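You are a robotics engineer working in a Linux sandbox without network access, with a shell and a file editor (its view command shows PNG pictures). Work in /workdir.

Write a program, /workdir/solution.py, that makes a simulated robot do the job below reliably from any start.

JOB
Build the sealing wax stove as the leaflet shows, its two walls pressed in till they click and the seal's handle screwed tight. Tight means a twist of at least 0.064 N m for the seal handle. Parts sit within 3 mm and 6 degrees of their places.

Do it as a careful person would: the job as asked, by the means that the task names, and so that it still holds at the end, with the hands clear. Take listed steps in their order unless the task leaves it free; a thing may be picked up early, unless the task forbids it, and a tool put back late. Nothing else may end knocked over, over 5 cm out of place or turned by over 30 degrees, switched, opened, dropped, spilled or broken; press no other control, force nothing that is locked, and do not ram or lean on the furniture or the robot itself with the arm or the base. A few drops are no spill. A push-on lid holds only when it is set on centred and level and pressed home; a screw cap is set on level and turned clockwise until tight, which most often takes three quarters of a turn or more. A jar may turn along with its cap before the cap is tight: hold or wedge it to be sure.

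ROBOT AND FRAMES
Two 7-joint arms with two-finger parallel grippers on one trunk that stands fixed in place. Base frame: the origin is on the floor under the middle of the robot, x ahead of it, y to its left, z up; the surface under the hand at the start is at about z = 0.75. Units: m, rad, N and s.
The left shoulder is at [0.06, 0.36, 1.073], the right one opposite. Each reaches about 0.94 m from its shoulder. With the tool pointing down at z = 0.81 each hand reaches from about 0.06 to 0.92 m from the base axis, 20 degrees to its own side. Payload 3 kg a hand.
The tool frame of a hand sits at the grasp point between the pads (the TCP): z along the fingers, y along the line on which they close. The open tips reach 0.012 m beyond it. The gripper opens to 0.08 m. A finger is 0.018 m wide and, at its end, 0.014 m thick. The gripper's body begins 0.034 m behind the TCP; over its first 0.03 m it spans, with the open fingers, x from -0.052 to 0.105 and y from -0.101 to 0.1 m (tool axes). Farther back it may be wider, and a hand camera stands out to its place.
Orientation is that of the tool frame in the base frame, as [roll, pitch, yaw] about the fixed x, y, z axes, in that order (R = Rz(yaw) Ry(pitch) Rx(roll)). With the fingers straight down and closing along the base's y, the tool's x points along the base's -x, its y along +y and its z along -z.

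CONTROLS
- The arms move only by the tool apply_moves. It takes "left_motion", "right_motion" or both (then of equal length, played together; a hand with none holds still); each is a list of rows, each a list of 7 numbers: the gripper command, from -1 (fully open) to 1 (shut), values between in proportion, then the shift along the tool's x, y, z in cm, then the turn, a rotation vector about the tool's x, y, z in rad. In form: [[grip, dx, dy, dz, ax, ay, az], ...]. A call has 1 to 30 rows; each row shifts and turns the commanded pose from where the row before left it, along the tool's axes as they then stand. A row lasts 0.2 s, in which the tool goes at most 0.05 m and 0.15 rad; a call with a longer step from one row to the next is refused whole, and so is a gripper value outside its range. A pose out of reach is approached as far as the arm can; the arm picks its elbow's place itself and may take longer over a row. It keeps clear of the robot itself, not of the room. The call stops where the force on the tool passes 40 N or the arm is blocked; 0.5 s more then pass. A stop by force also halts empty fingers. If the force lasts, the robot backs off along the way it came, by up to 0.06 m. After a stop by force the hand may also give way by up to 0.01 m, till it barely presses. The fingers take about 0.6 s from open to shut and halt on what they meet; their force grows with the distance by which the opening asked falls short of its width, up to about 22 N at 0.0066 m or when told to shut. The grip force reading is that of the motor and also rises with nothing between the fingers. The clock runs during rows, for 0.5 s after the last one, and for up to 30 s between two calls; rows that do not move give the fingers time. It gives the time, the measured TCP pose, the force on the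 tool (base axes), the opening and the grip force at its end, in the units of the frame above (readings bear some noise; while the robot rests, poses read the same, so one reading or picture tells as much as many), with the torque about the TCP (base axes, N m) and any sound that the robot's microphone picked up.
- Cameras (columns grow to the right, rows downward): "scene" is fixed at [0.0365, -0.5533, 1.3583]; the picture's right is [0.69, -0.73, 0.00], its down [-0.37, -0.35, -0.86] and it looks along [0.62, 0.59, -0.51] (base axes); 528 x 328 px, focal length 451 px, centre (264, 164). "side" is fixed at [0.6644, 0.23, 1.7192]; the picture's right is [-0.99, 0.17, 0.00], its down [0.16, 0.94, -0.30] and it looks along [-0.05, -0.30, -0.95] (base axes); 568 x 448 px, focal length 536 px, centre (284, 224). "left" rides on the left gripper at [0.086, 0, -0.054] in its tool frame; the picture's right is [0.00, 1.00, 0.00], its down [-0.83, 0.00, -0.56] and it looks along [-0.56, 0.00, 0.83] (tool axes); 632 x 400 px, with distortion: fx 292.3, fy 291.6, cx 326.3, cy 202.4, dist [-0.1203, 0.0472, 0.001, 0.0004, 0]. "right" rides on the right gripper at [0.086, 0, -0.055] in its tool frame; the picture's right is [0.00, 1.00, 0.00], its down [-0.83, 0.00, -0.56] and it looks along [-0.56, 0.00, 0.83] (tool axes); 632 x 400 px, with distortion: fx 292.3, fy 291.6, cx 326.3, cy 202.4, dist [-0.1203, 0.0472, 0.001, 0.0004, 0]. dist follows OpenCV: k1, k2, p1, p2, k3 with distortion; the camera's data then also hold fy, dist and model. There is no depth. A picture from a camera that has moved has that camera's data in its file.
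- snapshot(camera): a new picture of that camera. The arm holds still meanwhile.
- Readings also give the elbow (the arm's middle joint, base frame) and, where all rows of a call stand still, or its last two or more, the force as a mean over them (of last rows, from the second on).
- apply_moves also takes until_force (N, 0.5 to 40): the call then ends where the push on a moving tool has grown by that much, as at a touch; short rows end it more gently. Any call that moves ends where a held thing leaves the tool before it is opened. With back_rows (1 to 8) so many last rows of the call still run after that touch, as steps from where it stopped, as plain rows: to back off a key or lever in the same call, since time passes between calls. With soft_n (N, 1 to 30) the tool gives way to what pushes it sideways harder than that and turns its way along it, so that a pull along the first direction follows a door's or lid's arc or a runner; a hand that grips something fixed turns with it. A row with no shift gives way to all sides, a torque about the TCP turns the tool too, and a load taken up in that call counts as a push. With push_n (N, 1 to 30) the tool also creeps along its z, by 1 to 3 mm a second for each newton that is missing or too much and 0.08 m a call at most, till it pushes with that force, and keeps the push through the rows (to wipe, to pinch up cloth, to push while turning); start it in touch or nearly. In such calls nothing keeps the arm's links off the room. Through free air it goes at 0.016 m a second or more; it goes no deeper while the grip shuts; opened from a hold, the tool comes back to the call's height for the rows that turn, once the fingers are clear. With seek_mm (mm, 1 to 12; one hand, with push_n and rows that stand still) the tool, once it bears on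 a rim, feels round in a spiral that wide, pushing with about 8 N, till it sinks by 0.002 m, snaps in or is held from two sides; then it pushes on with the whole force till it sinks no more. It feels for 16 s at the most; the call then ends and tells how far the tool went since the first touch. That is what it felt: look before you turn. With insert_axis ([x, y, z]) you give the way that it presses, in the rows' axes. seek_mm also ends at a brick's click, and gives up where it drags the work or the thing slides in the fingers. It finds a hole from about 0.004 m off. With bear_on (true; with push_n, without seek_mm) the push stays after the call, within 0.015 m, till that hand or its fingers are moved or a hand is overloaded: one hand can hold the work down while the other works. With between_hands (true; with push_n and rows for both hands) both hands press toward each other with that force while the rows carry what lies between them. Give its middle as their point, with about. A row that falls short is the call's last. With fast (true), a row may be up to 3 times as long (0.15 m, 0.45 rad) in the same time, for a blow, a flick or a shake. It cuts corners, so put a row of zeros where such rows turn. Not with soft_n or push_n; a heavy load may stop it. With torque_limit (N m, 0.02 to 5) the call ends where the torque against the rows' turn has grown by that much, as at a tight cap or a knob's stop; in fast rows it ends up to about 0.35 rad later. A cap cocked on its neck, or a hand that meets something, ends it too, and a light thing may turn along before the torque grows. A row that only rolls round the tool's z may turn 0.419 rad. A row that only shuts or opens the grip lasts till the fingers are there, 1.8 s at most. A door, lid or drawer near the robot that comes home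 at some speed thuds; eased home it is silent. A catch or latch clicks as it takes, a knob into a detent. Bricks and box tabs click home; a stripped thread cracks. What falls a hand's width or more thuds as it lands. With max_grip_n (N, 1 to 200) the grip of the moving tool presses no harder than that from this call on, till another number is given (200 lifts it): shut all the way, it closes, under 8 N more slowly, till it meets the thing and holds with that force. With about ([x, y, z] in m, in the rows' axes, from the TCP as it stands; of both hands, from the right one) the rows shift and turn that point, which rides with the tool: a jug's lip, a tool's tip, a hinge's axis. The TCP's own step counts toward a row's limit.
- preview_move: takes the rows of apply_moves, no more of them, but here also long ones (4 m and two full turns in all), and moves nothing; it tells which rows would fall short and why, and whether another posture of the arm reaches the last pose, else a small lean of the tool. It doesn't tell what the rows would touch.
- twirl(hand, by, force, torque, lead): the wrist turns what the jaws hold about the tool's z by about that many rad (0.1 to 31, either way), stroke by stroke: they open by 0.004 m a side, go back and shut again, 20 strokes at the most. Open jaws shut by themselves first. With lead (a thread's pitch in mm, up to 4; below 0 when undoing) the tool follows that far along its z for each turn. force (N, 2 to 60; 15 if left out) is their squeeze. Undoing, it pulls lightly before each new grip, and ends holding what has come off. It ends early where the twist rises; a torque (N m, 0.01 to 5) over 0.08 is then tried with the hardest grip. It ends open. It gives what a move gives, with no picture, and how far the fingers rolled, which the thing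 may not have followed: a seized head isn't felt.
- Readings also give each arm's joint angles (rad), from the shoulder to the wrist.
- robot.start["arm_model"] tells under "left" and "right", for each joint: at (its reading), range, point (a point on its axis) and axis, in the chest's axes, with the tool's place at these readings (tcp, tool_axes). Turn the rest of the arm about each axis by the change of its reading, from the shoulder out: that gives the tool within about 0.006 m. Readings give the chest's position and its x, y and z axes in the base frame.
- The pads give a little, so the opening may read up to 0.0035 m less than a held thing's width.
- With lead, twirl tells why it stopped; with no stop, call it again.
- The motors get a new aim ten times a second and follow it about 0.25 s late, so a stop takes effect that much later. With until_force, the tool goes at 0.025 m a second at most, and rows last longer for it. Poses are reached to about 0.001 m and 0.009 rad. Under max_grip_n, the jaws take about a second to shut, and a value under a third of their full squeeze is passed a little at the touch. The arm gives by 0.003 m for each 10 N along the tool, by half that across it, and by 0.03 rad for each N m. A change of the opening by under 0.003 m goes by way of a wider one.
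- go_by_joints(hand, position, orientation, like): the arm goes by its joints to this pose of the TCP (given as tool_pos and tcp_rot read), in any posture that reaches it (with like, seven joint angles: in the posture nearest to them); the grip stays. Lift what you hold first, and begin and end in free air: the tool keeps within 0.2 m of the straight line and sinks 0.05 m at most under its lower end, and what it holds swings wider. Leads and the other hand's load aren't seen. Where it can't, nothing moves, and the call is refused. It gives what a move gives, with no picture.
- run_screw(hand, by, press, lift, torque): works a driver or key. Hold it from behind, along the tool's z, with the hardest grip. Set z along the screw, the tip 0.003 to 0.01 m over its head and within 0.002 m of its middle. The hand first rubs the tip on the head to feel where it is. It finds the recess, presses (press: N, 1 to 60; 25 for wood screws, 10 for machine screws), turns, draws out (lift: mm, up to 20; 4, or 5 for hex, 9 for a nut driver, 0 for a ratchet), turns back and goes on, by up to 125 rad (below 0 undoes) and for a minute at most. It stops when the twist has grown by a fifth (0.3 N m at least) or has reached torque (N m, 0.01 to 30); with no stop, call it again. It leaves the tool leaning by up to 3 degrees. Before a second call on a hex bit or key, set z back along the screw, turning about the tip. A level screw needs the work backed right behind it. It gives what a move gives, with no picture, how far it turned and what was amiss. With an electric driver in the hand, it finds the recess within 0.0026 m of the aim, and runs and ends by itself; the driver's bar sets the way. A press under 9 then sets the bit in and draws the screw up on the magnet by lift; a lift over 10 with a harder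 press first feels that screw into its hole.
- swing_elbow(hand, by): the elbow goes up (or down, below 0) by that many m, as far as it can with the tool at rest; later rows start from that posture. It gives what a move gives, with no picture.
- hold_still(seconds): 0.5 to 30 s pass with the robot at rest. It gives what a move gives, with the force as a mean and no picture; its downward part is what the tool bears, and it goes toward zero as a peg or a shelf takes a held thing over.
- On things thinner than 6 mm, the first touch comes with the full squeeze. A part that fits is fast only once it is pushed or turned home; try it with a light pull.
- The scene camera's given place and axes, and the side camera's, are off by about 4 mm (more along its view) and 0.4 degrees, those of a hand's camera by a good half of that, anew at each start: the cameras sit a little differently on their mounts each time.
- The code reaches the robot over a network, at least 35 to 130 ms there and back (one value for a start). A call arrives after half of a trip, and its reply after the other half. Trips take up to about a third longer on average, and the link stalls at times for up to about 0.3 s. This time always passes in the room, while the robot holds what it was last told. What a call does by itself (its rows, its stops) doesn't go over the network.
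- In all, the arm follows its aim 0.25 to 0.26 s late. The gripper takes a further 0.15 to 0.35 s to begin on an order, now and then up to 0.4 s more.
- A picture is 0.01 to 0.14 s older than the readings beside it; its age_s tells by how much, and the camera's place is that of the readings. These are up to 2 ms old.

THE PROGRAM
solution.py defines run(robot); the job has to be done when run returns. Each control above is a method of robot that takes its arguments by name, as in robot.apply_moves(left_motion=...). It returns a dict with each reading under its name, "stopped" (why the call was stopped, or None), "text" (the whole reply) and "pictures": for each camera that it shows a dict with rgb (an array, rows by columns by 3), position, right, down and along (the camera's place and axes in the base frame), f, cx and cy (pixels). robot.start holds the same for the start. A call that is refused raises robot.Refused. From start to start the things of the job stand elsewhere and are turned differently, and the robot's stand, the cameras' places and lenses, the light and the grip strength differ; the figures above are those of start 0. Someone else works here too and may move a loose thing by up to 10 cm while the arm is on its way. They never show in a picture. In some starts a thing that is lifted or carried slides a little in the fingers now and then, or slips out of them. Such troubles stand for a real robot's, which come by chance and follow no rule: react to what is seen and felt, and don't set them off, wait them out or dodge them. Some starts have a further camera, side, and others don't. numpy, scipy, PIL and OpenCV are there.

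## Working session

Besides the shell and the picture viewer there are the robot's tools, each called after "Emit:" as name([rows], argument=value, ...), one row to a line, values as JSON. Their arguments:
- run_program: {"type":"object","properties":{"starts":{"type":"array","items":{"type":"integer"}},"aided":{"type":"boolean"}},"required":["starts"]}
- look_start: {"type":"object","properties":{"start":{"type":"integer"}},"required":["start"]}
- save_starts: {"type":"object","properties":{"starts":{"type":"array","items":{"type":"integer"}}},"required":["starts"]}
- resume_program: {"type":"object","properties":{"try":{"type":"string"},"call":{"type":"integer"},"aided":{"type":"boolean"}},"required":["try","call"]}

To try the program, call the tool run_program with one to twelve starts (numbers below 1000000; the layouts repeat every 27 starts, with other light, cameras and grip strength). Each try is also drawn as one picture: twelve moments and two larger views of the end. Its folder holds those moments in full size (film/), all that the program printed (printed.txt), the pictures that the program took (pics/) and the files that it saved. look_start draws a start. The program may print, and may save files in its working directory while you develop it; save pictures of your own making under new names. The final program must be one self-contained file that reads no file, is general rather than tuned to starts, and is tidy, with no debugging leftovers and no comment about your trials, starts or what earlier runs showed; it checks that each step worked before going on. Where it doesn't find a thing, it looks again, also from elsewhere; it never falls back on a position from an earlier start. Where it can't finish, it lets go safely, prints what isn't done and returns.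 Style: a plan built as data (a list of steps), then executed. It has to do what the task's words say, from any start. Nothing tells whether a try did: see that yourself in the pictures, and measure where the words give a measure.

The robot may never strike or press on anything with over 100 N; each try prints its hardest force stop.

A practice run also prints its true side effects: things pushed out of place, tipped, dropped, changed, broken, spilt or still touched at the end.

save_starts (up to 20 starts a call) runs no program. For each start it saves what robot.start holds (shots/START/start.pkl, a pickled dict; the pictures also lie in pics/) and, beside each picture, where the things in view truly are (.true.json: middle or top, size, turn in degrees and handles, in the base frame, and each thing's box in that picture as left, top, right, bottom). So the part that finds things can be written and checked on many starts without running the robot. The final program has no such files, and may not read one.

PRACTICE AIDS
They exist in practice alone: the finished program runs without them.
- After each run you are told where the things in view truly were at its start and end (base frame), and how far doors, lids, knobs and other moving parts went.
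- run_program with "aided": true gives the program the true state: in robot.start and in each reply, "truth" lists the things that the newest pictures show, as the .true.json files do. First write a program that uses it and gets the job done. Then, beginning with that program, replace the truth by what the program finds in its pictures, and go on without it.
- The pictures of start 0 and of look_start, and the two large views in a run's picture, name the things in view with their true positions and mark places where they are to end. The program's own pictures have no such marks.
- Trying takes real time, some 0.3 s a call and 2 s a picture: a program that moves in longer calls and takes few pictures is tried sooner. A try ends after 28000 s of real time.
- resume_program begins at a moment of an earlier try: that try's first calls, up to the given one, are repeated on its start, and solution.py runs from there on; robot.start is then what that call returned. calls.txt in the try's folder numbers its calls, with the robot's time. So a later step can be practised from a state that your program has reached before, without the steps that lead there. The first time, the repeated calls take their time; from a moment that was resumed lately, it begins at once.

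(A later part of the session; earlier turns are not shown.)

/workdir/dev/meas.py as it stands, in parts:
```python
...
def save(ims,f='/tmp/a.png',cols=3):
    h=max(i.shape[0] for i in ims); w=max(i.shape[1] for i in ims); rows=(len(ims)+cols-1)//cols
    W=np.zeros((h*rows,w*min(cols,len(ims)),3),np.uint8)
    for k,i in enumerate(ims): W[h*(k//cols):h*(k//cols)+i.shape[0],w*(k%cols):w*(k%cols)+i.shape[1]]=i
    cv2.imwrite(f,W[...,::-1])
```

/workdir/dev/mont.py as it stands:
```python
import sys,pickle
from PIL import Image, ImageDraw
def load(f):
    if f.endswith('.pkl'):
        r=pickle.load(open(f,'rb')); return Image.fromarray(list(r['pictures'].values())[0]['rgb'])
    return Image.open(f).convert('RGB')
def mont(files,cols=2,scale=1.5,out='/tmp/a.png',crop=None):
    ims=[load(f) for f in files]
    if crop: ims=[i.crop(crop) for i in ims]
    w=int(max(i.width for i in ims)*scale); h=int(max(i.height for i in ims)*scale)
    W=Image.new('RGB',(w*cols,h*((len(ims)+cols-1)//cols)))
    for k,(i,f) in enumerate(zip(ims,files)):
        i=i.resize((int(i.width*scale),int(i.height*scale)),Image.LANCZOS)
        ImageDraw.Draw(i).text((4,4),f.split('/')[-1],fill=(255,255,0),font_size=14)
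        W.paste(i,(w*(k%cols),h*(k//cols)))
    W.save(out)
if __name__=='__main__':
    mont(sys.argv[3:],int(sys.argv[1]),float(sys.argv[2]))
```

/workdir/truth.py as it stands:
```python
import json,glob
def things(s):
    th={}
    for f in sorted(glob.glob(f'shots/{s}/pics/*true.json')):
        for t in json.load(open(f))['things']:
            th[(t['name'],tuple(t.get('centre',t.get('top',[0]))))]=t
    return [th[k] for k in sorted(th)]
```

View /workdir/start0/pics/000_scene.png

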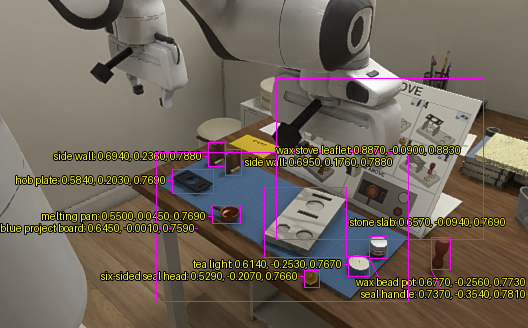

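View /workdir/start0/pics/000_right.png

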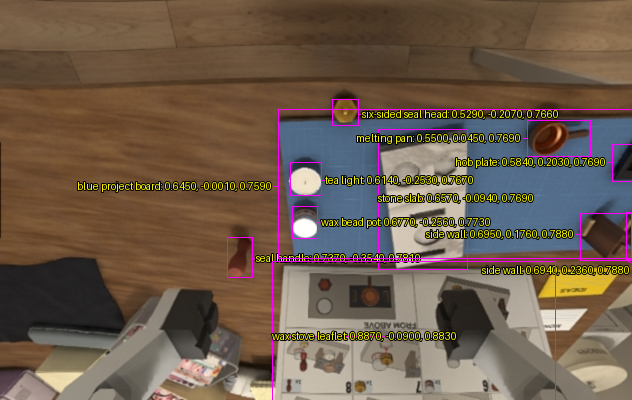

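```bash
cd /workdir; cat solution.py; python -c "
from truth import *
for s in range(27):
    print('--',s)
    for t in things(s):
        n=t['name']
        if any(k in n for k in ['wall','hob','slab','light','pan','pot','head','handle','board','leaflet']):
            print('  ',{k:v for k,v in t.items() if k not in ('box','size','handles')})
" | head -60
```

```text
import math, time, pickle
import numpy as np
import cv2
from scipy.spatial.transform import Rotation as Rot

def rot(v): return Rot.from_rotvec(v).as_matrix()
def rv(R): return Rot.from_matrix(R).as_rotvec()
def Rz(a): return rot([0,0,a])
DOWN=np.diag([-1.,1,-1])
class H:
    def __init__(s,robot,name):
        s.robot=robot; s.name=name; s.g=-1; s.take(robot.start); s.cp=s.p.copy(); s.cR=s.R.copy()
    def take(s,r):
        s.r=r; s.p=np.array(r[s.name+'_tool_pos']); s.R=Rot.from_euler('xyz',r[s.name+'_tcp_rot']).as_matrix(); return r
    def rows(s,p,R,step=0.04,turn=0.14):
        d=np.array(p)-s.cp; w=rv(s.cR.T@R)
        n=max(1,int(math.ceil(max(np.linalg.norm(d)/step,np.linalg.norm(w)/turn))))
        out=[]; Q=s.cR
        for i in range(n):
            out.append([s.g,*(Q.T@d/n*100),*(w/n)]); Q=Q@rot(w/n)
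        return [[float(v) for v in r] for r in out]
    def go(s,p,R=None,step=0.04,still=2,**kw):
        R=s.R if R is None else R
        s.cp=s.p.copy(); s.cR=s.R.copy()
        rows=s.rows(p,R,step)+[[s.g,0,0,0,0,0,0]]*still; s.cp=np.array(p,float); s.cR=R
        while rows:
            r=s.take(s.robot.apply_moves(**{s.name+'_motion':rows[:30]},**kw)); rows=rows[30:]
            if r['stopped']: break
        print(s.name[0],np.round(p,4),'err',np.round((s.p-p)*1000,1),np.round(rv(s.R@R.T)*1000),r['stopped'],r['clock'],r[s.name+'_force'],np.round(r[s.name+'_joint angles'],2))
        return r
    def grip(s,g,**kw):
        s.g=g
        return s.take(s.robot.apply_moves(**{s.name+'_motion':[[g,0,0,0,0,0,0]]},**kw))
    def snap(s,tag):
        r=s.robot.snapshot(camera=s.name); r['tool']=(s.p,s.R); r['last']={k:v for k,v in s.r.items() if k!='pictures'}
        pickle.dump(r,open(tag+'.pkl','wb'))
        return r
CAM=np.array([0.086,0,-0.054]); AL=np.array([-0.56,0,0.83])
def view(target,dist,R,ray=AL):
    ray=np.array(ray)/np.linalg.norm(ray)
    return np.array(target)-R@(CAM+dist*ray)
def extra(r):
    return [l for l in r['text'].split('\n') if not l.startswith(('left_','right_','chest','clock','left joints','right joints'))]
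def G(w): return 1-w/0.04
def run(robot):
    L=H(robot,'left'); L.g=1
    def do(tag,rows,**kw):
        r=L.take(robot.apply_moves(left_motion=[[L.g]+list(x) for x in rows],**kw))
        print(tag,r['clock'],L.p,r['left_tcp_rot'],'F',r['left_force'],'T',r['left_torque'],r['left_gripper_width'],extra(r))
        return r
    def tr():
        r=robot.snapshot(camera='left'); print('   truth',[(t['centre'],t['yaw'],t['tilt'],t['foot_top_z']) for t in r.get('truth',[]) if t['name'] in ('side wall','stone slab')])
    Z=[0]*6
    do('touch',[[0,0,0.2,0,0,0]]*10,until_force=3)
    do('seek',[Z]*3,push_n=12,seek_mm=3); tr()
    do('still',[Z]*3)
    do('soft',[Z]*5,soft_n=1)
    do('still',[Z]*3)
    L.g=G(0.02); do('open',[Z]); tr()
    L.g=1; do('shut',[Z])
    for i in range(10):
        r=do('pull',[[0,0,-0.05,0,0,0],Z,Z])
        if 'pop' in r['text']: break
    tr()
    do('push',[Z]*8,push_n=10); tr()
    do('still',[Z]*3)
    for i in range(8):
        r=do('side y',[[0,0.05,0,0,0,0],Z,Z])
        if 'pop' in r['text']: break
    tr()
    do('back',[[0,-0.05*(i+1),0,0,0,0],Z,Z])
    do('push',[Z]*8,push_n=10)
    for i in range(8):
        r=do('side x',[[0.05,0,0,0,0,0],Z,Z])
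        if 'pop' in r['text']: break
    tr()
    do('back',[[-0.05*(i+1),0,0,0,0,0],Z,Z])
    do('push',[Z]*8,push_n=10)
    for i in range(8):
        r=do('down',[[0,0,0.1,0,0,0],Z,Z])
        if 'pop' in r['text']: break
    tr()
-- 0
   {'name': 'blue project board', 'centre': [0.645, -0.001, 0.759], 'yaw': -88.0, 'tilt': 0, 'foot_top_z': [0.75, 0.769]}
   {'name': 'hob plate', 'centre': [0.584, 0.203, 0.769], 'yaw': -88.0, 'tilt': 0, 'foot_top_z': [0.767, 0.771]}
   {'name': 'melting pan', 'centre': [0.55, 0.045, 0.769], 'yaw': -169.0, 'tilt': 0, 'foot_top_z': [0.759, 0.78]}
   {'name': 'seal handle', 'centre': [0.737, -0.354, 0.781], 'yaw': -7.0, 'tilt': 0, 'foot_top_z': [0.75, 0.812]}
   {'name': 'side wall', 'centre': [0.694, 0.236, 0.788], 'yaw': -88.0, 'tilt': 0, 'foot_top_z': [0.759, 0.817]}
   {'name': 'side wall', 'centre': [0.695, 0.176, 0.788], 'yaw': -88.0, 'tilt': 0, 'foot_top_z': [0.759, 0.817]}
   {'name': 'six-sided seal head', 'centre': [0.529, -0.207, 0.766], 'yaw': -144.0, 'tilt': 29, 'foot_top_z': [0.746, 0.785]}
   {'name': 'stone slab', 'centre': [0.657, -0.094, 0.769], 'yaw': -167.0, 'tilt': 0, 'foot_top_z': [0.759, 0.778]}
   {'name': 'tea light', 'centre': [0.614, -0.253, 0.767], 'yaw': 112.0, 'tilt': 0, 'foot_top_z': [0.759, 0.775]}
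   {'name': 'wax bead pot', 'centre': [0.677, -0.256, 0.773], 'yaw': -41.0, 'tilt': 0, 'foot_top_z': [0.759, 0.788]}
   {'name': 'wax stove leaflet', 'centre': [0.887, -0.09, 0.883], 'yaw': -92.0, 'tilt': 0, 'foot_top_z': [0.75, 1.015]}
-- 1
   {'name': 'blue project board', 'centre': [0.496, 0.091, 0.759], 'yaw': -88.0, 'tilt': 0, 'foot_top_z': [0.75, 0.769]}
   {'name': 'hob plate', 'centre': [0.434, 0.294, 0.769], 'yaw': -88.0, 'tilt': 0, 'foot_top_z': [0.767, 0.771]}
   {'name': 'melting pan', 'centre': [0.579, 0.059, 0.769], 'yaw': -120.0, 'tilt': 0, 'foot_top_z': [0.759, 0.78]}
   {'name': 'seal handle', 'centre': [0.525, -0.117, 0.79], 'yaw': 93.0, 'tilt': 0, 'foot_top_z': [0.759, 0.821]}
   {'name': 'side wall', 'centre': [0.543, 0.327, 0.788], 'yaw': -88.0, 'tilt': 0, 'foot_top_z': [0.759, 0.817]}
   {'name': 'side wall', 'centre': [0.545, 0.267, 0.788], 'yaw': -88.0, 'tilt': 0, 'foot_top_z': [0.759, 0.817]}
   {'name': 'six-sided seal head', 'centre': [0.447, -0.228, 0.761], 'yaw': 139.0, 'tilt': 0, 'foot_top_z': [0.75, 0.773]}
   {'name': 'stone slab', 'centre': [0.457, 0.128, 0.769], 'yaw': 94.0, 'tilt': 0, 'foot_top_z': [0.759, 0.778]}
   {'name': 'tea light', 'centre': [0.377, -0.051, 0.763], 'yaw': -170.0, 'tilt': 17, 'foot_top_z': [0.749, 0.777]}
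   {'name': 'wax bead pot', 'centre': [0.498, -0.167, 0.773], 'yaw': 170.0, 'tilt': 0, 'foot_top_z': [0.759, 0.788]}
   {'name': 'wax stove leaflet', 'centre': [0.735, 0.06, 0.883], 'yaw': -90.0, 'tilt': 0, 'foot_top_z': [0.75, 1.015]}
-- 2
   {'name': 'blue project board', 'centre': [0.51, -0.114, 0.759], 'yaw': -91.0, 'tilt': 0, 'foot_top_z': [0.75, 0.769]}
   {'name': 'hob plate', 'centre': [0.456, 0.091, 0.769], 'yaw': -91.0, 'tilt': 0, 'foot_top_z': [0.767, 0.771]}
   {'name': 'melting pan', 'centre': [0.463, -0.369, 0.769], 'yaw': 13.0, 'tilt': 0, 'foot_top_z': [0.759, 0.78]}
   {'name': 'seal handle', 'centre': [0.53, -0.324, 0.79], 'yaw': -161.0, 'tilt': 0, 'foot_top_z': [0.759, 0.821]}
   {'name': 'side wall', 'centre': [0.566, 0.06, 0.788], 'yaw': -91.0, 'tilt': 0, 'foot_top_z': [0.759, 0.817]}
   {'name': 'side wall', 'centre': [0.567, 0.12, 0.788], 'yaw': -91.0, 'tilt': 0, 'foot_top_z': [0.759, 0.817]}
   {'name': 'six-sided seal head', 'centre': [0.374, -0.004, 0.761], 'yaw': -128.0, 'tilt': 0, 'foot_top_z': [0.75, 0.773]}
   {'name': 'stone slab', 'centre': [0.556, -0.071, 0.769], 'yaw': -98.0, 'tilt': 0, 'foot_top_z': [0.759, 0.778]}
   {'name': 'tea light', 'centre': [0.394, -0.085, 0.765], 'yaw': -28.0, 'tilt': 26, 'foot_top_z': [0.747, 0.783]}
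   {'name': 'wax bead pot', 'centre': [0.443, -0.18, 0.773], 'yaw': -34.0, 'tilt': 0, 'foot_top_z': [0.759, 0.788]}
   {'name': 'wax stove leaflet', 'centre': [0.735, -0.14, 0.883], 'yaw': -90.0, 'tilt': 0, 'foot_top_z': [0.75, 1.015]}
-- 3
   {'name': 'blue project board', 'centre': [0.647, 0.053, 0.759], 'yaw': -45.0, 'tilt': 0, 'foot_top_z': [0.75, 0.769]}
   {'name': 'hob plate', 'centre': [0.463, 0.159, 0.769], 'yaw': -45.0, 'tilt': 0, 'foot_top_z': [0.767, 0.771]}
   {'name': 'melting pan', 'centre': [0.745, -0.22, 0.764], 'yaw': 37.0, 'tilt': 24, 'foot_top_z': [0.744, 0.784]}
   {'name': 'seal handle', 'centre': [0.825, -0.262, 0.781], 'yaw': 176.0, 'tilt': 0, 'foot_top_z': [0.75, 0.812]}
   {'name': 'side wall', 'centre': [0.52, 0.258, 0.788], 'yaw': -45.0, 'tilt': 0, 'foot_top_z': [0.759, 0.817]}
   {'name': 'side wall', 'centre': [0.562, 0.216, 0.788], 'yaw': -45.0, 'tilt': 0, 'foot_top_z': [0.759, 0.817]}
   {'name': 'six-sided seal head', 'centre': [0.847, -0.062, 0.77], 'yaw': 94.0, 'tilt': 0, 'foot_top_z': [0.759, 0.782]}
   {'name': 'stone slab', 'centre': [0.67, 0.107, 0.769], 'yaw': -41.0, 'tilt': 0, 'foot_top_z': [0.759, 0.778]}
   {'name': 'tea light', 'centre': [0.525, 0.081, 0.767], 'yaw': -121.0, 'tilt': 0, 'foot_top_z': [0.759, 0.775]}
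   {'name': 'wax bead pot', 'centre': [0.605, -0.08, 0.769], 'yaw': 114.0, 'tilt': 22, 'foot_top_z': [0.748, 0.79]}
   {'name': 'wax stove leaflet', 'centre': [0.862, 0.159, 0.883], 'yaw': -45.0, 'tilt': 0, 'foot_top_z': [0.75, 1.015]}
-- 4
   {'name': 'blue project board', 'centre': [0.545, -0.07, 0.759], 'yaw': -90.0, 'tilt': 0, 'foot_top_z': [0.75, 0.769]}
   {'name': 'hob plate', 'centre': [0.49, 0.135, 0.769], 'yaw': -90.0, 'tilt': 0, 'foot_top_z': [0.767, 0.771]}
   {'name': 'melting pan', 'centre': [0.615, -0.333, 0.769], 'yaw': -153.0, 'tilt': 0, 'foot_top_z': [0.759, 0.78]}
   {'name': 'seal handle', 'centre': [0.416, -0.27, 0.781], 'yaw': -88.0, 'tilt': 0, 'foot_top_z': [0.75, 0.812]}
   {'name': 'side wall', 'centre': [0.6, 0.105, 0.788], 'yaw': -90.0, 'tilt': 0, 'foot_top_z': [0.759, 0.817]}
   {'name': 'side wall', 'centre': [0.6, 0.165, 0.788], 'yaw': -90.0, 'tilt': 0, 'foot_top_z': [0.759, 0.817]}
   {'name': 'six-sided seal head', 'centre': [0.518, -0.366, 0.761], 'yaw': 156.0, 'tilt': 0, 'foot_top_z': [0.75, 0.773]}
   {'name': 'stone slab', 'centre': [0.575, -0.07, 0.769], 'yaw': -90.0, 'tilt': 0, 'foot_top_z': [0.759, 0.778]}
   {'name': 'tea light', 'centre': [0.441, -0.035, 0.767], 'yaw': -45.0, 'tilt': 0, 'foot_top_z': [0.759, 0.775]}
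   {'name': 'wax bead pot', 'centre': [0.507, -0.257, 0.773], 'yaw': -173.0, 'tilt': 0, 'foot_top_z': [0.759, 0.788]}
   {'name': 'wax stove leaflet', 'centre': [0.783, -0.131, 0.883], 'yaw': -93.0, 'tilt': 0, 'foot_top_z': [0.75, 1.015]}Traceback (most recent call last):
  File "<string>", line 8, in <module>
    print('  ',{k:v for k,v in t.items() if k not in ('box','size','handles')})
    ~~~~~^^^^^^^^^^^^^^^^^^^^^^^^^^^^^^^^^^^^^^^^^^^^^^^^^^^^^^^^^^^^^^^^^^^^^^
BrokenPipeError: [Errno 32] Broken pipe
```

```bash
cd /workdir; python -c "
from truth import *
short={'blue project board':'B','stone slab':'S','tea light':'L','melting pan':'pan','wax bead pot':'pot','six-sided seal head':'hd','seal handle':'hn','wax stove leaflet':'lf','hob plate':'hob'}
for s in range(27):
    T={t['name']:t for t in things(s)}
    o=[]
    for n,k in short.items():
        if n in T:
            t=T[n]; c=t['centre']
            o.append('%s(%d,%d,%d y%d%s)'%(k,c[0]*1000,c[1]*1000,c[2]*1000,t['yaw'],' T%d'%t['tilt'] if t['tilt'] else ''))
        else: o.append(k+'?')
    print(s,' '.join(o))
"; ls runs/004_start7 runs/004_start7/pics | head -50
```

```text
0 B(645,-1,759 y-88) S(657,-94,769 y-167) L(614,-253,767 y112) pan(550,45,769 y-169) pot(677,-256,773 y-41) hd(529,-207,766 y-144 T29) hn(737,-354,781 y-7) lf(887,-90,883 y-92) hob(584,203,769 y-88)
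1 B(496,91,759 y-88) S(457,128,769 y94) L(377,-51,763 y-170 T17) pan(579,59,769 y-120) pot(498,-167,773 y170) hd(447,-228,761 y139) hn(525,-117,790 y93) lf(735,60,883 y-90) hob(434,294,769 y-88)
2 B(510,-114,759 y-91) S(556,-71,769 y-98) L(394,-85,765 y-28 T26) pan(463,-369,769 y13) pot(443,-180,773 y-34) hd(374,-4,761 y-128) hn(530,-324,790 y-161) lf(735,-140,883 y-90) hob(456,91,769 y-91)
3 B(647,53,759 y-45) S(670,107,769 y-41) L(525,81,767 y-121) pan(745,-220,764 y37 T24) pot(605,-80,769 y114 T22) hd(847,-62,770 y94) hn(825,-262,781 y176) lf(862,159,883 y-45) hob(463,159,769 y-45)
4 B(545,-70,759 y-90) S(575,-70,769 y-90) L(441,-35,767 y-45) pan(615,-333,769 y-153) pot(507,-257,773 y-173) hd(518,-366,761 y156) hn(416,-270,781 y-88) lf(783,-131,883 y-93) hob(490,135,769 y-90)
5 B(560,-112,759 y-91) S(590,-112,769 y-91) L(455,-68,767 y-164) pan(578,-285,769 y-77) pot(564,-374,773 y43) hd(618,-475,761 y-14) hn(505,-185,790 y-178) lf(785,-140,883 y-90) hob(508,94,769 y-91)
6 B(595,-51,759 y-88) S(625,-50,769 y-88) L(595,-296,767 y102) pan(505,-101,769 y-92) pot(481,-328,769 y-126 T25) hd(544,-268,770 y-77) hn(528,-30,790 y168) lf(835,-90,883 y-90) hob(534,152,769 y-88)
7 B(605,-9,759 y-90) S(635,-9,769 y-90) L(486,56,764 y-52 T21) pan(575,-225,769 y-89) pot(679,-158,773 y-116) hd(471,-264,761 y-103) hn(519,-39,790 y18) lf(835,-40,883 y-90) hob(551,196,769 y-90)
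8 B(551,-57,759 y-89) S(534,-104,769 y9) L(643,-201,767 y171) pan(525,-250,769 y-10) pot(409,-271,766 y93 T91) hd(410,-219,760 y150 T135) hn(543,-315,790 y-89) lf(785,-90,883 y-90) hob(494,147,769 y-89)
9 B(545,-120,759 y-90) S(613,-139,769 y-95) L(445,-109,767 y137) pan(586,-489,760 y-55) pot(615,-418,768 y155 T18) hd(440,-356,770 y-45) hn(560,-338,790 y87) lf(785,-140,883 y-90) hob(490,85,769 y-90)
10 B(551,-109,759 y-89) S(504,-97,769 y-95) L(433,-287,764 y20 T19) pan(511,-262,769 y109) pot(516,-419,766 y-4 T90) hd(613,26,770 y169) hn(596,-333,790 y132) lf(794,-148,883 y-90) hob(491,95,769 y-89)
11 B(650,46,759 y-91) S(701,96,769 y90) L(547,-100,767 y-141) pan(607,-184,769 y-117) pot(747,-249,769 y180 T21) hd(523,-180,765 y-39 T26) hn(725,-189,790 y130) lf(878,-13,883 y-91) hob(597,251,769 y-91)
12 B(595,80,759 y-90) S(580,-44,769 y8) L(545,61,767 y1) pan(570,-307,760 y-20) pot(466,-187,764 y6) hd(543,-215,761 y-158) hn(598,-177,790 y-85) lf(831,54,883 y-92) hob(540,285,769 y-90)
13 B(545,-20,759 y-90) S(575,-20,769 y-90) L(450,-2,767 y-148) pan(465,-210,769 y-80) pot(529,-365,764 y15) hd(422,-269,761 y154) hn(446,-350,781 y-128) lf(783,-47,883 y-91) hob(490,185,769 y-90)
14 B(646,100,759 y-88) S(676,102,769 y-88) L(625,-82,767 y-126) pan(532,-62,765 y-2 T28) pot(750,-32,773 y120) hd(573,222,770 y43) hn(660,-163,790 y106) lf(885,60,883 y-90) hob(583,303,769 y-88)
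15 B(551,2,759 y-90) S(581,1,769 y-90) L(483,3,767 y142) pan(501,-366,760 y-27) pot(429,-129,769 y-166 T25) hd(560,137,770 y173) hn(425,-250,781 y-56) lf(793,-151,883 y-91) hob(497,207,769 y-90)
16 B(647,-109,759 y-89) S(677,-109,769 y-89) L(524,-221,763 y-178 T17) pan(732,-278,769 y90) pot(525,-356,769 y25 T21) hd(516,-104,761 y88) hn(725,-416,781 y-76) lf? hob(591,95,769 y-89)
17 B(604,5,759 y-88) S(634,6,769 y-88) L(530,72,767 y92) pan(531,-39,769 y-119) pot(661,-372,764 y7) hd(512,-304,761 y-41) hn(594,-175,790 y87) lf(835,-40,883 y-90) hob(543,208,769 y-88)
18 B(688,-60,759 y-89) S(718,-60,769 y-89) L(604,-22,767 y-140) pan(579,-105,773 y69 T36) pot(731,-369,766 y0 T90) hd(732,-436,761 y63) hn(661,-189,790 y-84) lf? hob(631,144,769 y-89)
19 B(655,92,759 y-90) S(685,92,769 y-90) L(536,206,764 y-140 T21) pan(702,-228,760 y-63) pot(592,-259,764 y122) hd(731,-74,770 y144) hn(563,-174,790 y77) lf(882,52,883 y-89) hob(600,297,769 y-90)
20 B(652,-74,759 y-91) S(682,-74,769 y-91) L(533,-100,764 y-42 T23) pan(539,-215,771 y78 T29) pot(507,-348,764 y109) hd(626,-222,770 y-36) hn(748,-295,790 y-142) lf(893,-94,883 y-89) hob(602,133,769 y-91)
21 B(495,80,759 y-90) S(525,80,769 y-90) L(482,-61,767 y85) pan(567,-257,760 y17) pot(373,19,769 y129 T25) hd(520,-142,770 y-75) hn(463,-234,781 y-12) lf(741,33,883 y-89) hob(440,285,769 y-90)
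22 B(695,-20,759 y-90) S(755,-18,769 y-78) L(572,-107,763 y-41 T18) pan(731,-245,769 y-23) pot(600,-43,773 y-11) hd(799,-350,761 y138) hn(729,-173,790 y0) lf(935,-40,883 y-90) hob(640,185,769 y-90)
23 B(645,80,759 y-91) S(675,79,769 y-91) L(625,-95,767 y-161) pan(624,-224,760 y-15 T23) pot(561,-54,773 y169) hd(565,46,770 y-77) hn(681,-236,762 y8 T87) lf(874,49,883 y-90) hob(595,286,769 y-91)
24 B(706,37,759 y-90) S(706,90,769 y0) L(648,-46,767 y-60) pan(710,-199,769 y9) pot(799,-230,773 y56) hd(767,-9,770 y-161) hn(571,-57,781 y-23) lf(935,10,883 y-90) hob(651,242,769 y-90)
25 B(554,-66,759 y-91) S(584,-66,769 y-91) L(489,-125,767 y-175) pan(614,-421,760 y-127) pot(556,-202,773 y62) hd(481,38,770 y116) hn(427,-318,781 y-164) lf(785,-90,883 y-90) hob(501,139,769 y-91)
26 B(494,-49,759 y-93) S(524,-50,769 y-93) L(525,83,767 y98) pan(569,-221,769 y179) pot(580,-375,764 y-162) hd(485,-371,761 y-52) hn(438,-223,790 y89) lf(735,-90,883 y-90) hob(449,158,769 y-93)
runs/004_start7:
calls.txt
film
film.png
leaf0.pkl
leaf1.pkl
leaf2.pkl
leaf3.pkl
pics
printed.txt
slab0.pkl
slab1.pkl
slab2.pkl
solution.py

runs/004_start7/pics:
000_left.json
000_left.png
000_right.json
000_right.png
000_scene.json
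000_scene.png
000_side.json
000_side.png
003_right.json
003_right.png
006_right.json
006_right.png
008_right.json
008_right.png
010_right.json
010_right.png
014_right.json
014_right.png
016_right.json
016_right.png
019_right.json
019_right.png
```

```bash
cd /workdir; python -c "
import sys; sys.path.insert(0,'dev')
from mont import *
import pickle
ims=[load('runs/004_start7/leaf%d.pkl'%i).rotate(180) for i in range(4)]
from PIL import Image
W=Image.new('RGB',(632*3,400*3))
for k,i in enumerate(ims):
    W.paste(i.resize((948,600),Image.LANCZOS),(948*(k%2),600*(k//2)))
W.save('/tmp/a.png')
"
```

```text
(no output)
```

View /tmp/a.png

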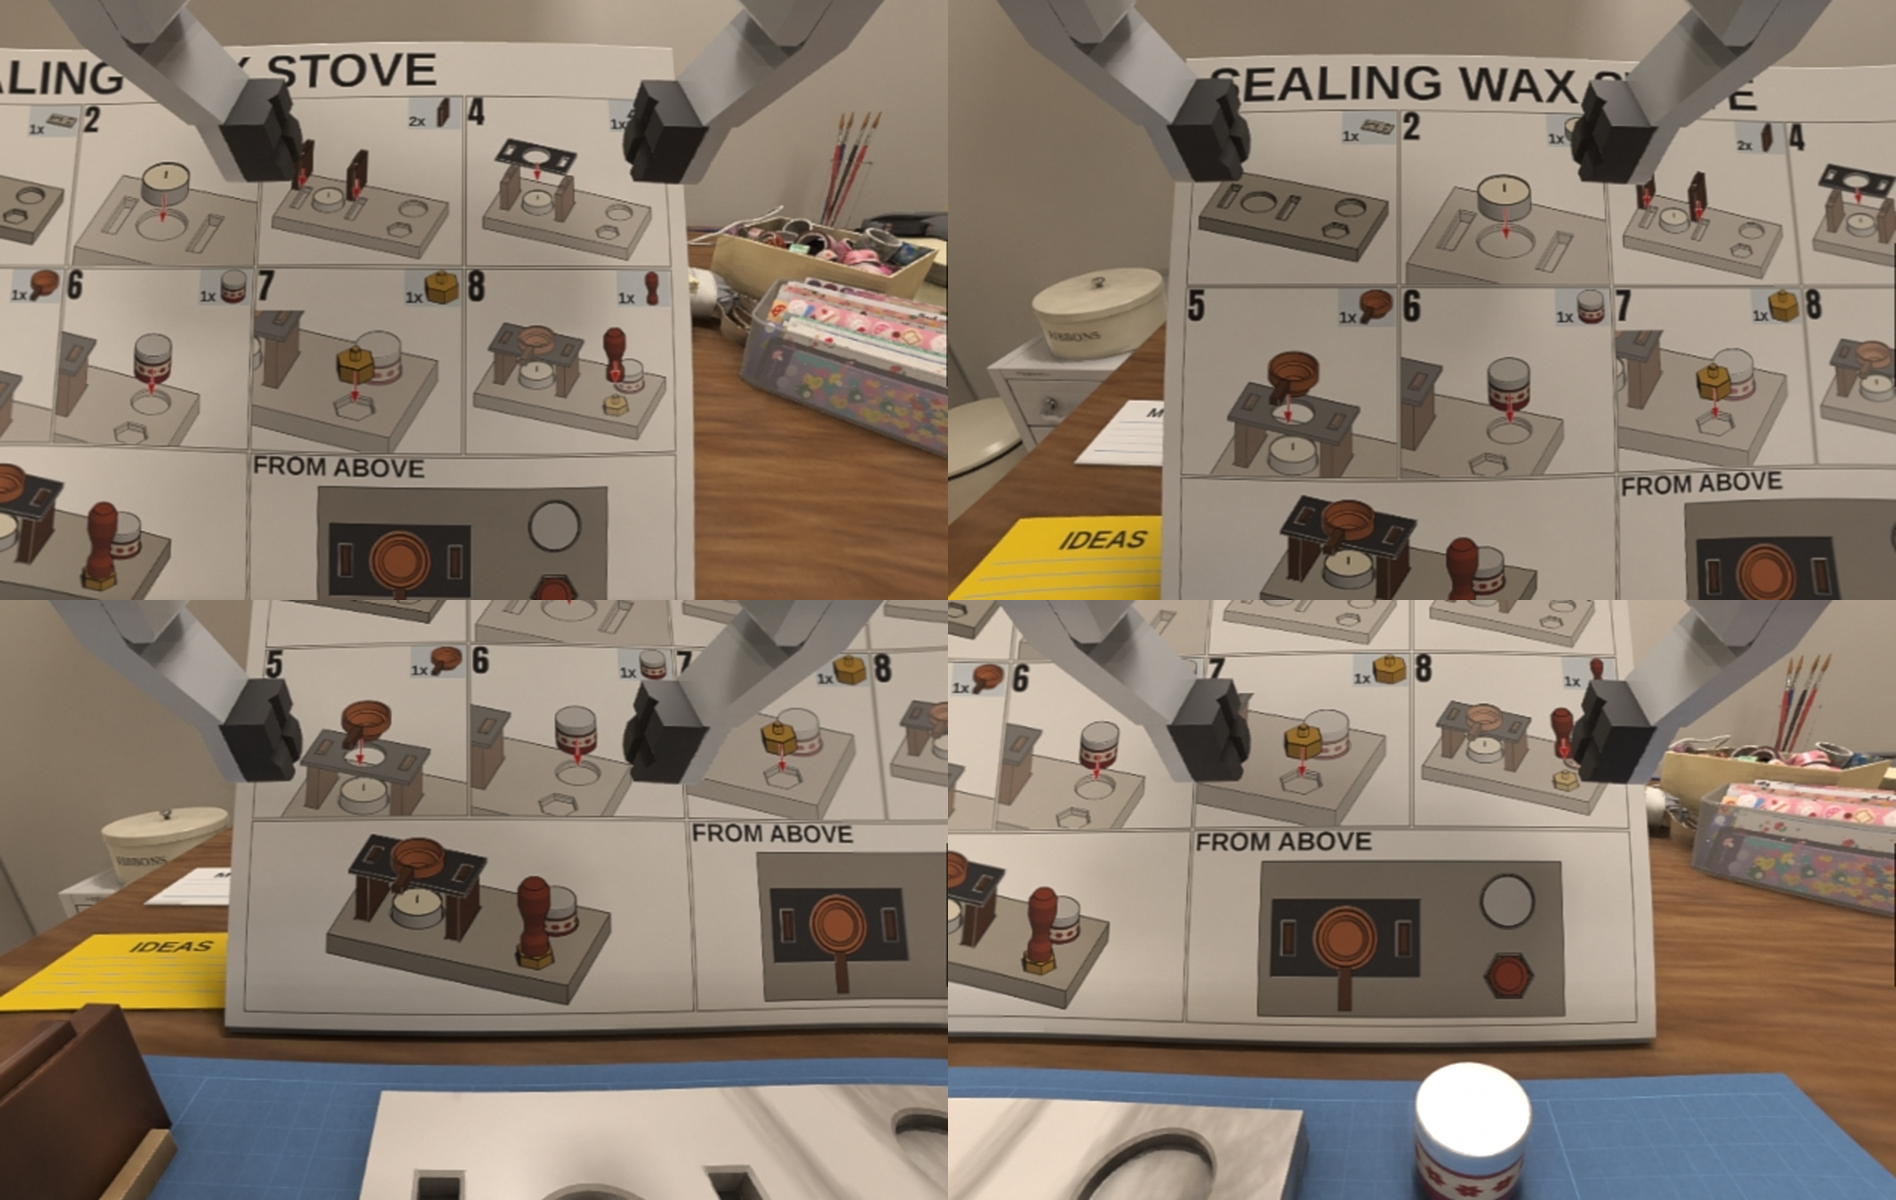

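```bash
cd /workdir; python -c "
import pickle,numpy as np
r=pickle.load(open('shots/0/start.pkl','rb'))
print(r.keys())
m=r['arm_model']
for k,v in m.items():
    print(k)
    if isinstance(v,dict):
        for kk,vv in v.items():
            if isinstance(vv,list) and isinstance(vv[0],dict):
                for j in vv: print('   ',j)
            else: print('  ',kk,vv)
    else: print(v)
for s in range(27):
    r=pickle.load(open(f'shots/{s}/start.pkl','rb'))
    print(s,r['chest position'],r['left_tool_pos'],r['right_tool_pos'],list(r['pictures']),[ (p['rgb'].shape[:2],round(p['f'])) for p in r['pictures'].values()])
"; python -c "
from truth import *
import collections
names=collections.Counter()
for s in range(27):
    for t in things(s): names[t['name']]+=1
print(names)
for t in things(22): print(t)
"
```

```text
dict_keys(['stopped', 'text', 'clock', 'left_tool_pos', 'left_tcp_rot', 'left_force', 'left_torque', 'left_gripper_width', 'left_gripper_force', 'left_joint angles', 'left_elbow', 'right_tool_pos', 'right_tcp_rot', 'right_force', 'right_torque', 'right_gripper_width', 'right_gripper_force', 'right_joint angles', 'right_elbow', 'chest position', 'chest axes', 'pictures', 'arm_model'])
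left
   at [0.29828, -0.20193, 0.11868, 2.40576, 0.02932, 0.93637, 0.39689]
   range [[-2.86234, 2.86234], [-1.72788, 1.72788], [-2.86234, 2.86234], [0.10472, 3.03687], [-2.86234, 2.86234], [-0.57596, 3.12414], [-3.64774, 2.07694]]
   point [[0.06, 0.36, 0.0], [0.06, 0.36, 0.0], [-0.0006, 0.3786, 0.3096], [0.0733, 0.3457, 0.326], [0.4026, 0.2049, 0.1649], [0.4026, 0.2049, 0.1649], [0.4838, 0.1709, 0.0579]]
   axis [[0.0, 0.0, -1.0], [0.2939, 0.9558, 0.0], [0.1917, -0.0589, -0.9797], [0.4027, 0.915, 0.0237], [-0.7428, 0.3115, 0.5926], [0.3868, 0.9222, 0.0001], [-0.0001, -0.0001, 1.0]]
   slides [False, False, False, False, False, False, False]
   tcp [0.4838, 0.1709, -0.0421]
   tool_axes [[-1.0, 0.0003, -0.0001], [0.0003, 1.0, 0.0001], [0.0001, 0.0001, -1.0]]
right
   at [0.18082, -0.16406, 0.09879, 2.36091, 0.0199, 0.94405, 0.26669]
   range [[-2.86234, 2.86234], [-1.72788, 1.72788], [-2.86234, 2.86234], [0.10472, 3.03687], [-2.86234, 2.86234], [-0.57596, 3.12414], [-3.64774, 2.07694]]
   point [[0.06, -0.36, 0.0], [0.06, -0.36, 0.0], [0.0092, -0.3693, 0.3118], [0.0874, -0.3467, 0.3252], [0.4337, -0.2504, 0.1667], [0.4337, -0.2504, 0.1667], [0.5186, -0.2273, 0.0597]]
   axis [[0.0, 0.0, 1.0], [-0.1799, 0.9837, 0.0], [-0.1607, -0.0294, 0.9866], [-0.2747, 0.9614, -0.0161], [0.7813, 0.2134, -0.5866], [-0.2635, 0.9647, 0.0], [0.0, 0.0, -1.0]]
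   slides [False, False, False, False, False, False, False]
   tcp [0.5186, -0.2273, -0.0403]
   tool_axes [[-1.0, 0.0, 0.0], [0.0, 1.0, 0.0], [0.0, 0.0, -1.0]]
0 [-0.0001, 0.0001, 1.0731] [0.484, 0.1709, 1.0309] [0.5186, -0.2273, 1.0326] ['scene', 'right', 'left', 'side'] [((328, 528), 451), ((400, 632), 292), ((400, 632), 292), ((448, 568), 536)]
1 [0.0001, -0.0001, 1.073] [0.4941, 0.2916, 1.1103] [0.4805, -0.0684, 1.047] ['scene', 'right', 'left', 'side'] [((328, 528), 451), ((400, 632), 292), ((400, 632), 292), ((448, 568), 615)]
2 [0.0001, 0.0001, 1.0731] [0.6593, 0.1856, 1.0679] [0.5219, -0.3563, 1.0308] ['scene', 'right', 'left', 'side'] [((328, 528), 451), ((400, 632), 292), ((400, 632), 292), ((448, 568), 615)]
3 [0.0001, 0.0, 1.0731] [0.6044, 0.306, 1.0671] [0.4949, -0.1602, 1.0558] ['scene', 'right', 'left', 'side'] [((328, 528), 368), ((400, 632), 292), ((400, 632), 292), ((448, 568), 489)]
4 [-0.0, -0.0, 1.073] [0.5142, 0.2032, 1.0438] [0.6345, -0.2832, 1.0855] ['scene', 'right', 'left', 'side'] [((328, 528), 381), ((400, 632), 292), ((400, 632), 292), ((448, 568), 615)]
5 [0.0, -0.0, 1.0729] [0.4785, 0.0814, 1.0038] [0.5168, -0.3659, 1.0992] ['scene', 'right', 'left', 'side'] [((328, 528), 442), ((400, 632), 292), ((400, 632), 292), ((448, 568), 494)]
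6 [0.0, -0.0002, 1.073] [0.475, 0.2197, 1.0049] [0.5874, -0.2886, 1.0443] ['scene', 'right', 'left', 'side'] [((328, 528), 399), ((400, 632), 292), ((400, 632), 292), ((448, 568), 615)]
7 [0.0002, 0.0001, 1.0728] [0.5448, 0.281, 1.0458] [0.5614, -0.2543, 1.04] ['scene', 'right', 'left', 'side'] [((328, 528), 451), ((400, 632), 292), ((400, 632), 292), ((448, 568), 615)]
8 [-0.0, -0.0002, 1.073] [0.5757, 0.1636, 1.0597] [0.5601, -0.3445, 1.0581] ['scene', 'right', 'left', 'side'] [((328, 528), 388), ((400, 632), 292), ((400, 632), 292), ((448, 568), 520)]
9 [0.0, 0.0002, 1.073] [0.4788, 0.0781, 1.0625] [0.4369, -0.3919, 1.0855] ['scene', 'right', 'left', 'side'] [((328, 528), 436), ((400, 632), 292), ((400, 632), 292), ((448, 568), 429)]
10 [-0.0, 0.0, 1.0729] [0.5476, 0.1199, 1.0287] [0.5307, -0.3079, 1.0849] ['scene', 'right', 'left', 'side'] [((328, 528), 404), ((400, 632), 292), ((400, 632), 292), ((448, 568), 437)]
11 [-0.0001, -0.0002, 1.0729] [0.6195, 0.324, 1.0711] [0.6134, -0.1851, 1.0864] ['scene', 'right', 'left', 'side'] [((328, 528), 451), ((400, 632), 292), ((400, 632), 292), ((448, 568), 508)]
12 [-0.0001, 0.0002, 1.0729] [0.6022, 0.3372, 1.0349] [0.6083, -0.1745, 1.1044] ['scene', 'right', 'left', 'side'] [((328, 528), 449), ((400, 632), 292), ((400, 632), 292), ((448, 568), 557)]
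13 [-0.0001, 0.0001, 1.073] [0.5933, 0.115, 1.0337] [0.6246, -0.2826, 1.0494] ['scene', 'right', 'left', 'side'] [((328, 528), 451), ((400, 632), 292), ((400, 632), 292), ((448, 568), 584)]
14 [0.0001, -0.0001, 1.0729] [0.5335, 0.369, 1.0397] [0.6047, -0.1452, 1.0078] ['scene', 'right', 'left', 'side'] [((328, 528), 451), ((400, 632), 292), ((400, 632), 292), ((448, 568), 615)]
15 [-0.0, 0.0002, 1.0731] [0.5134, 0.1805, 1.0271] [0.579, -0.3007, 1.0563] ['scene', 'right', 'left', 'side'] [((328, 528), 410), ((400, 632), 292), ((400, 632), 292), ((448, 568), 504)]
16 [-0.0002, 0.0001, 1.0731] [0.5365, 0.1679, 1.0717] [0.4563, -0.3677, 1.0837] ['scene', 'right', 'left', 'side'] [((328, 528), 391), ((400, 632), 292), ((400, 632), 292), ((448, 568), 527)]
17 [-0.0, 0.0002, 1.0731] [0.5094, 0.2622, 1.0728] [0.6145, -0.2959, 1.0159] ['scene', 'right', 'left', 'side'] [((328, 528), 451), ((400, 632), 292), ((400, 632), 292), ((448, 568), 544)]
18 [-0.0001, 0.0, 1.0731] [0.5969, 0.2631, 1.0694] [0.4821, -0.2012, 1.0944] ['scene', 'right', 'left', 'side'] [((328, 528), 451), ((400, 632), 292), ((400, 632), 292), ((448, 568), 483)]
19 [0.0, -0.0, 1.073] [0.5366, 0.3495, 1.0977] [0.6362, -0.2038, 1.0735] ['scene', 'right', 'left', 'side'] [((328, 528), 451), ((400, 632), 292), ((400, 632), 292), ((448, 568), 534)]
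20 [0.0001, -0.0001, 1.0728] [0.6496, 0.2409, 1.0013] [0.5433, -0.3575, 1.0217] ['scene', 'right', 'left', 'side'] [((328, 528), 409), ((400, 632), 292), ((400, 632), 292), ((448, 568), 575)]
21 [-0.0001, -0.0001, 1.0731] [0.5076, 0.3133, 1.0988] [0.4052, -0.0646, 1.0747] ['scene', 'right', 'left', 'side'] [((328, 528), 451), ((400, 632), 292), ((400, 632), 292), ((448, 568), 575)]
22 [-0.0001, 0.0002, 1.0731] [0.5778, 0.3079, 1.0442] [0.6341, -0.2374, 1.082] ['scene', 'right', 'left', 'side'] [((328, 528), 451), ((400, 632), 292), ((400, 632), 292), ((448, 568), 615)]
23 [-0.0, -0.0001, 1.0731] [0.6039, 0.2968, 1.0259] [0.6276, -0.1499, 1.0543] ['scene', 'right', 'left', 'side'] [((328, 528), 414), ((400, 632), 292), ((400, 632), 292), ((448, 568), 615)]
24 [0.0, 0.0001, 1.073] [0.591, 0.3264, 1.0554] [0.5861, -0.1746, 1.0423] ['scene', 'right', 'left', 'side'] [((328, 528), 397), ((400, 632), 292), ((400, 632), 292), ((448, 568), 465)]
25 [-0.0001, -0.0001, 1.0729] [0.6497, 0.1334, 1.0737] [0.505, -0.219, 1.019] ['scene', 'right', 'left', 'side'] [((328, 528), 429), ((400, 632), 292), ((400, 632), 292), ((448, 568), 567)]
26 [-0.0001, -0.0, 1.073] [0.5821, 0.1311, 1.0317] [0.4908, -0.3231, 1.0793] ['scene', 'right', 'left', 'side'] [((328, 528), 438), ((400, 632), 292), ((400, 632), 292), ((448, 568), 604)]
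Counter({'side wall': 54, 'index card': 34, 'blue project board': 27, 'hob plate': 27, 'melting pan': 27, 'seal handle': 27, 'six-sided seal head': 27, 'stone slab': 27, 'tea light': 27, 'wax bead pot': 27, 'wax stove leaflet': 25, 'pond sticker pack': 3, 'night sticker pack': 3, 'print key': 2, 'printer power switch': 2, 'rosebud sticker pack': 2, 'tulip sticker pack': 2, 'lilac sticker pack': 1, 'checked sticker pack': 1})
{'name': 'blue project board', 'centre': [0.695, -0.02, 0.759], 'size': [0.56, 0.22, 0.019], 'yaw': -90.0, 'tilt': 0, 'foot_top_z': [0.75, 0.769], 'box': [147, 141, 475, 287]}
{'name': 'hob plate', 'centre': [0.64, 0.185, 0.769], 'size': [0.096, 0.05, 0.004], 'yaw': -90.0, 'tilt': 0, 'foot_top_z': [0.767, 0.771], 'box': [164, 232, 222, 266]}
{'name': 'index card', 'centre': [0.89, 0.24, 0.751], 'size': [0.127, 0.076, 0.002], 'yaw': -87.0, 'tilt': 0, 'foot_top_z': [0.749, 0.753], 'box': [121, 106, 192, 151]}
{'name': 'melting pan', 'centre': [0.731, -0.245, 0.769], 'size': [0.041, 0.067, 0.021], 'yaw': -23.0, 'tilt': 0, 'foot_top_z': [0.759, 0.78], 'box': [411, 160, 448, 183]}
{'name': 'seal handle', 'centre': [0.729, -0.173, 0.79], 'size': [0.025, 0.025, 0.062], 'yaw': 0.0, 'tilt': 0, 'foot_top_z': [0.759, 0.821], 'box': [383, 163, 401, 188]}
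{'name': 'side wall', 'centre': [0.75, 0.155, 0.788], 'size': [0.01, 0.046, 0.058], 'yaw': -90.0, 'tilt': 0, 'foot_top_z': [0.759, 0.817], 'box': [199, 166, 210, 202]}
{'name': 'side wall', 'centre': [0.75, 0.215, 0.788], 'size': [0.01, 0.046, 0.058], 'yaw': -90.0, 'tilt': 0, 'foot_top_z': [0.759, 0.817], 'box': [164, 170, 176, 206]}
{'name': 'six-sided seal head', 'centre': [0.799, -0.35, 0.761], 'size': [0.029, 0.025, 0.023], 'yaw': 138.0, 'tilt': 0, 'foot_top_z': [0.75, 0.773]}
{'name': 'stone slab', 'centre': [0.755, -0.018, 0.769], 'size': [0.196, 0.1, 0.02], 'yaw': -78.0, 'tilt': 0, 'foot_top_z': [0.759, 0.778], 'box': [241, 135, 363, 218]}
{'name': 'tea light', 'centre': [0.572, -0.107, 0.763], 'size': [0.038, 0.038, 0.016], 'yaw': -41.0, 'tilt': 18, 'foot_top_z': [0.747, 0.779], 'box': [355, 258, 378, 281]}
{'name': 'wax bead pot', 'centre': [0.6, -0.043, 0.773], 'size': [0.032, 0.032, 0.029], 'yaw': -11.0, 'tilt': 0, 'foot_top_z': [0.759, 0.788], 'box': [318, 244, 338, 267]}
{'name': 'wax stove leaflet', 'centre': [0.935, -0.04, 0.883], 'size': [0.42, 0.193, 0.265], 'yaw': -90.0, 'tilt': 0, 'foot_top_z': [0.75, 1.015], 'box': [169, 0, 432, 148]}
```

```bash
cd /workdir; python -c "
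import sys; sys.path.insert(0,'dev')
import pickle
from PIL import Image
W=Image.new('RGB',(632*3,400*3))
for k,s in enumerate([3,5,9,16,18,22,24,8,23]):
    r=pickle.load(open(f'shots/{s}/start.pkl','rb'))
    W.paste(Image.fromarray(r['pictures']['right']['rgb']).rotate(180),(632*(k%3),400*(k//3)))
W.save('/tmp/a.png')
"
```

```text
(no output)
```

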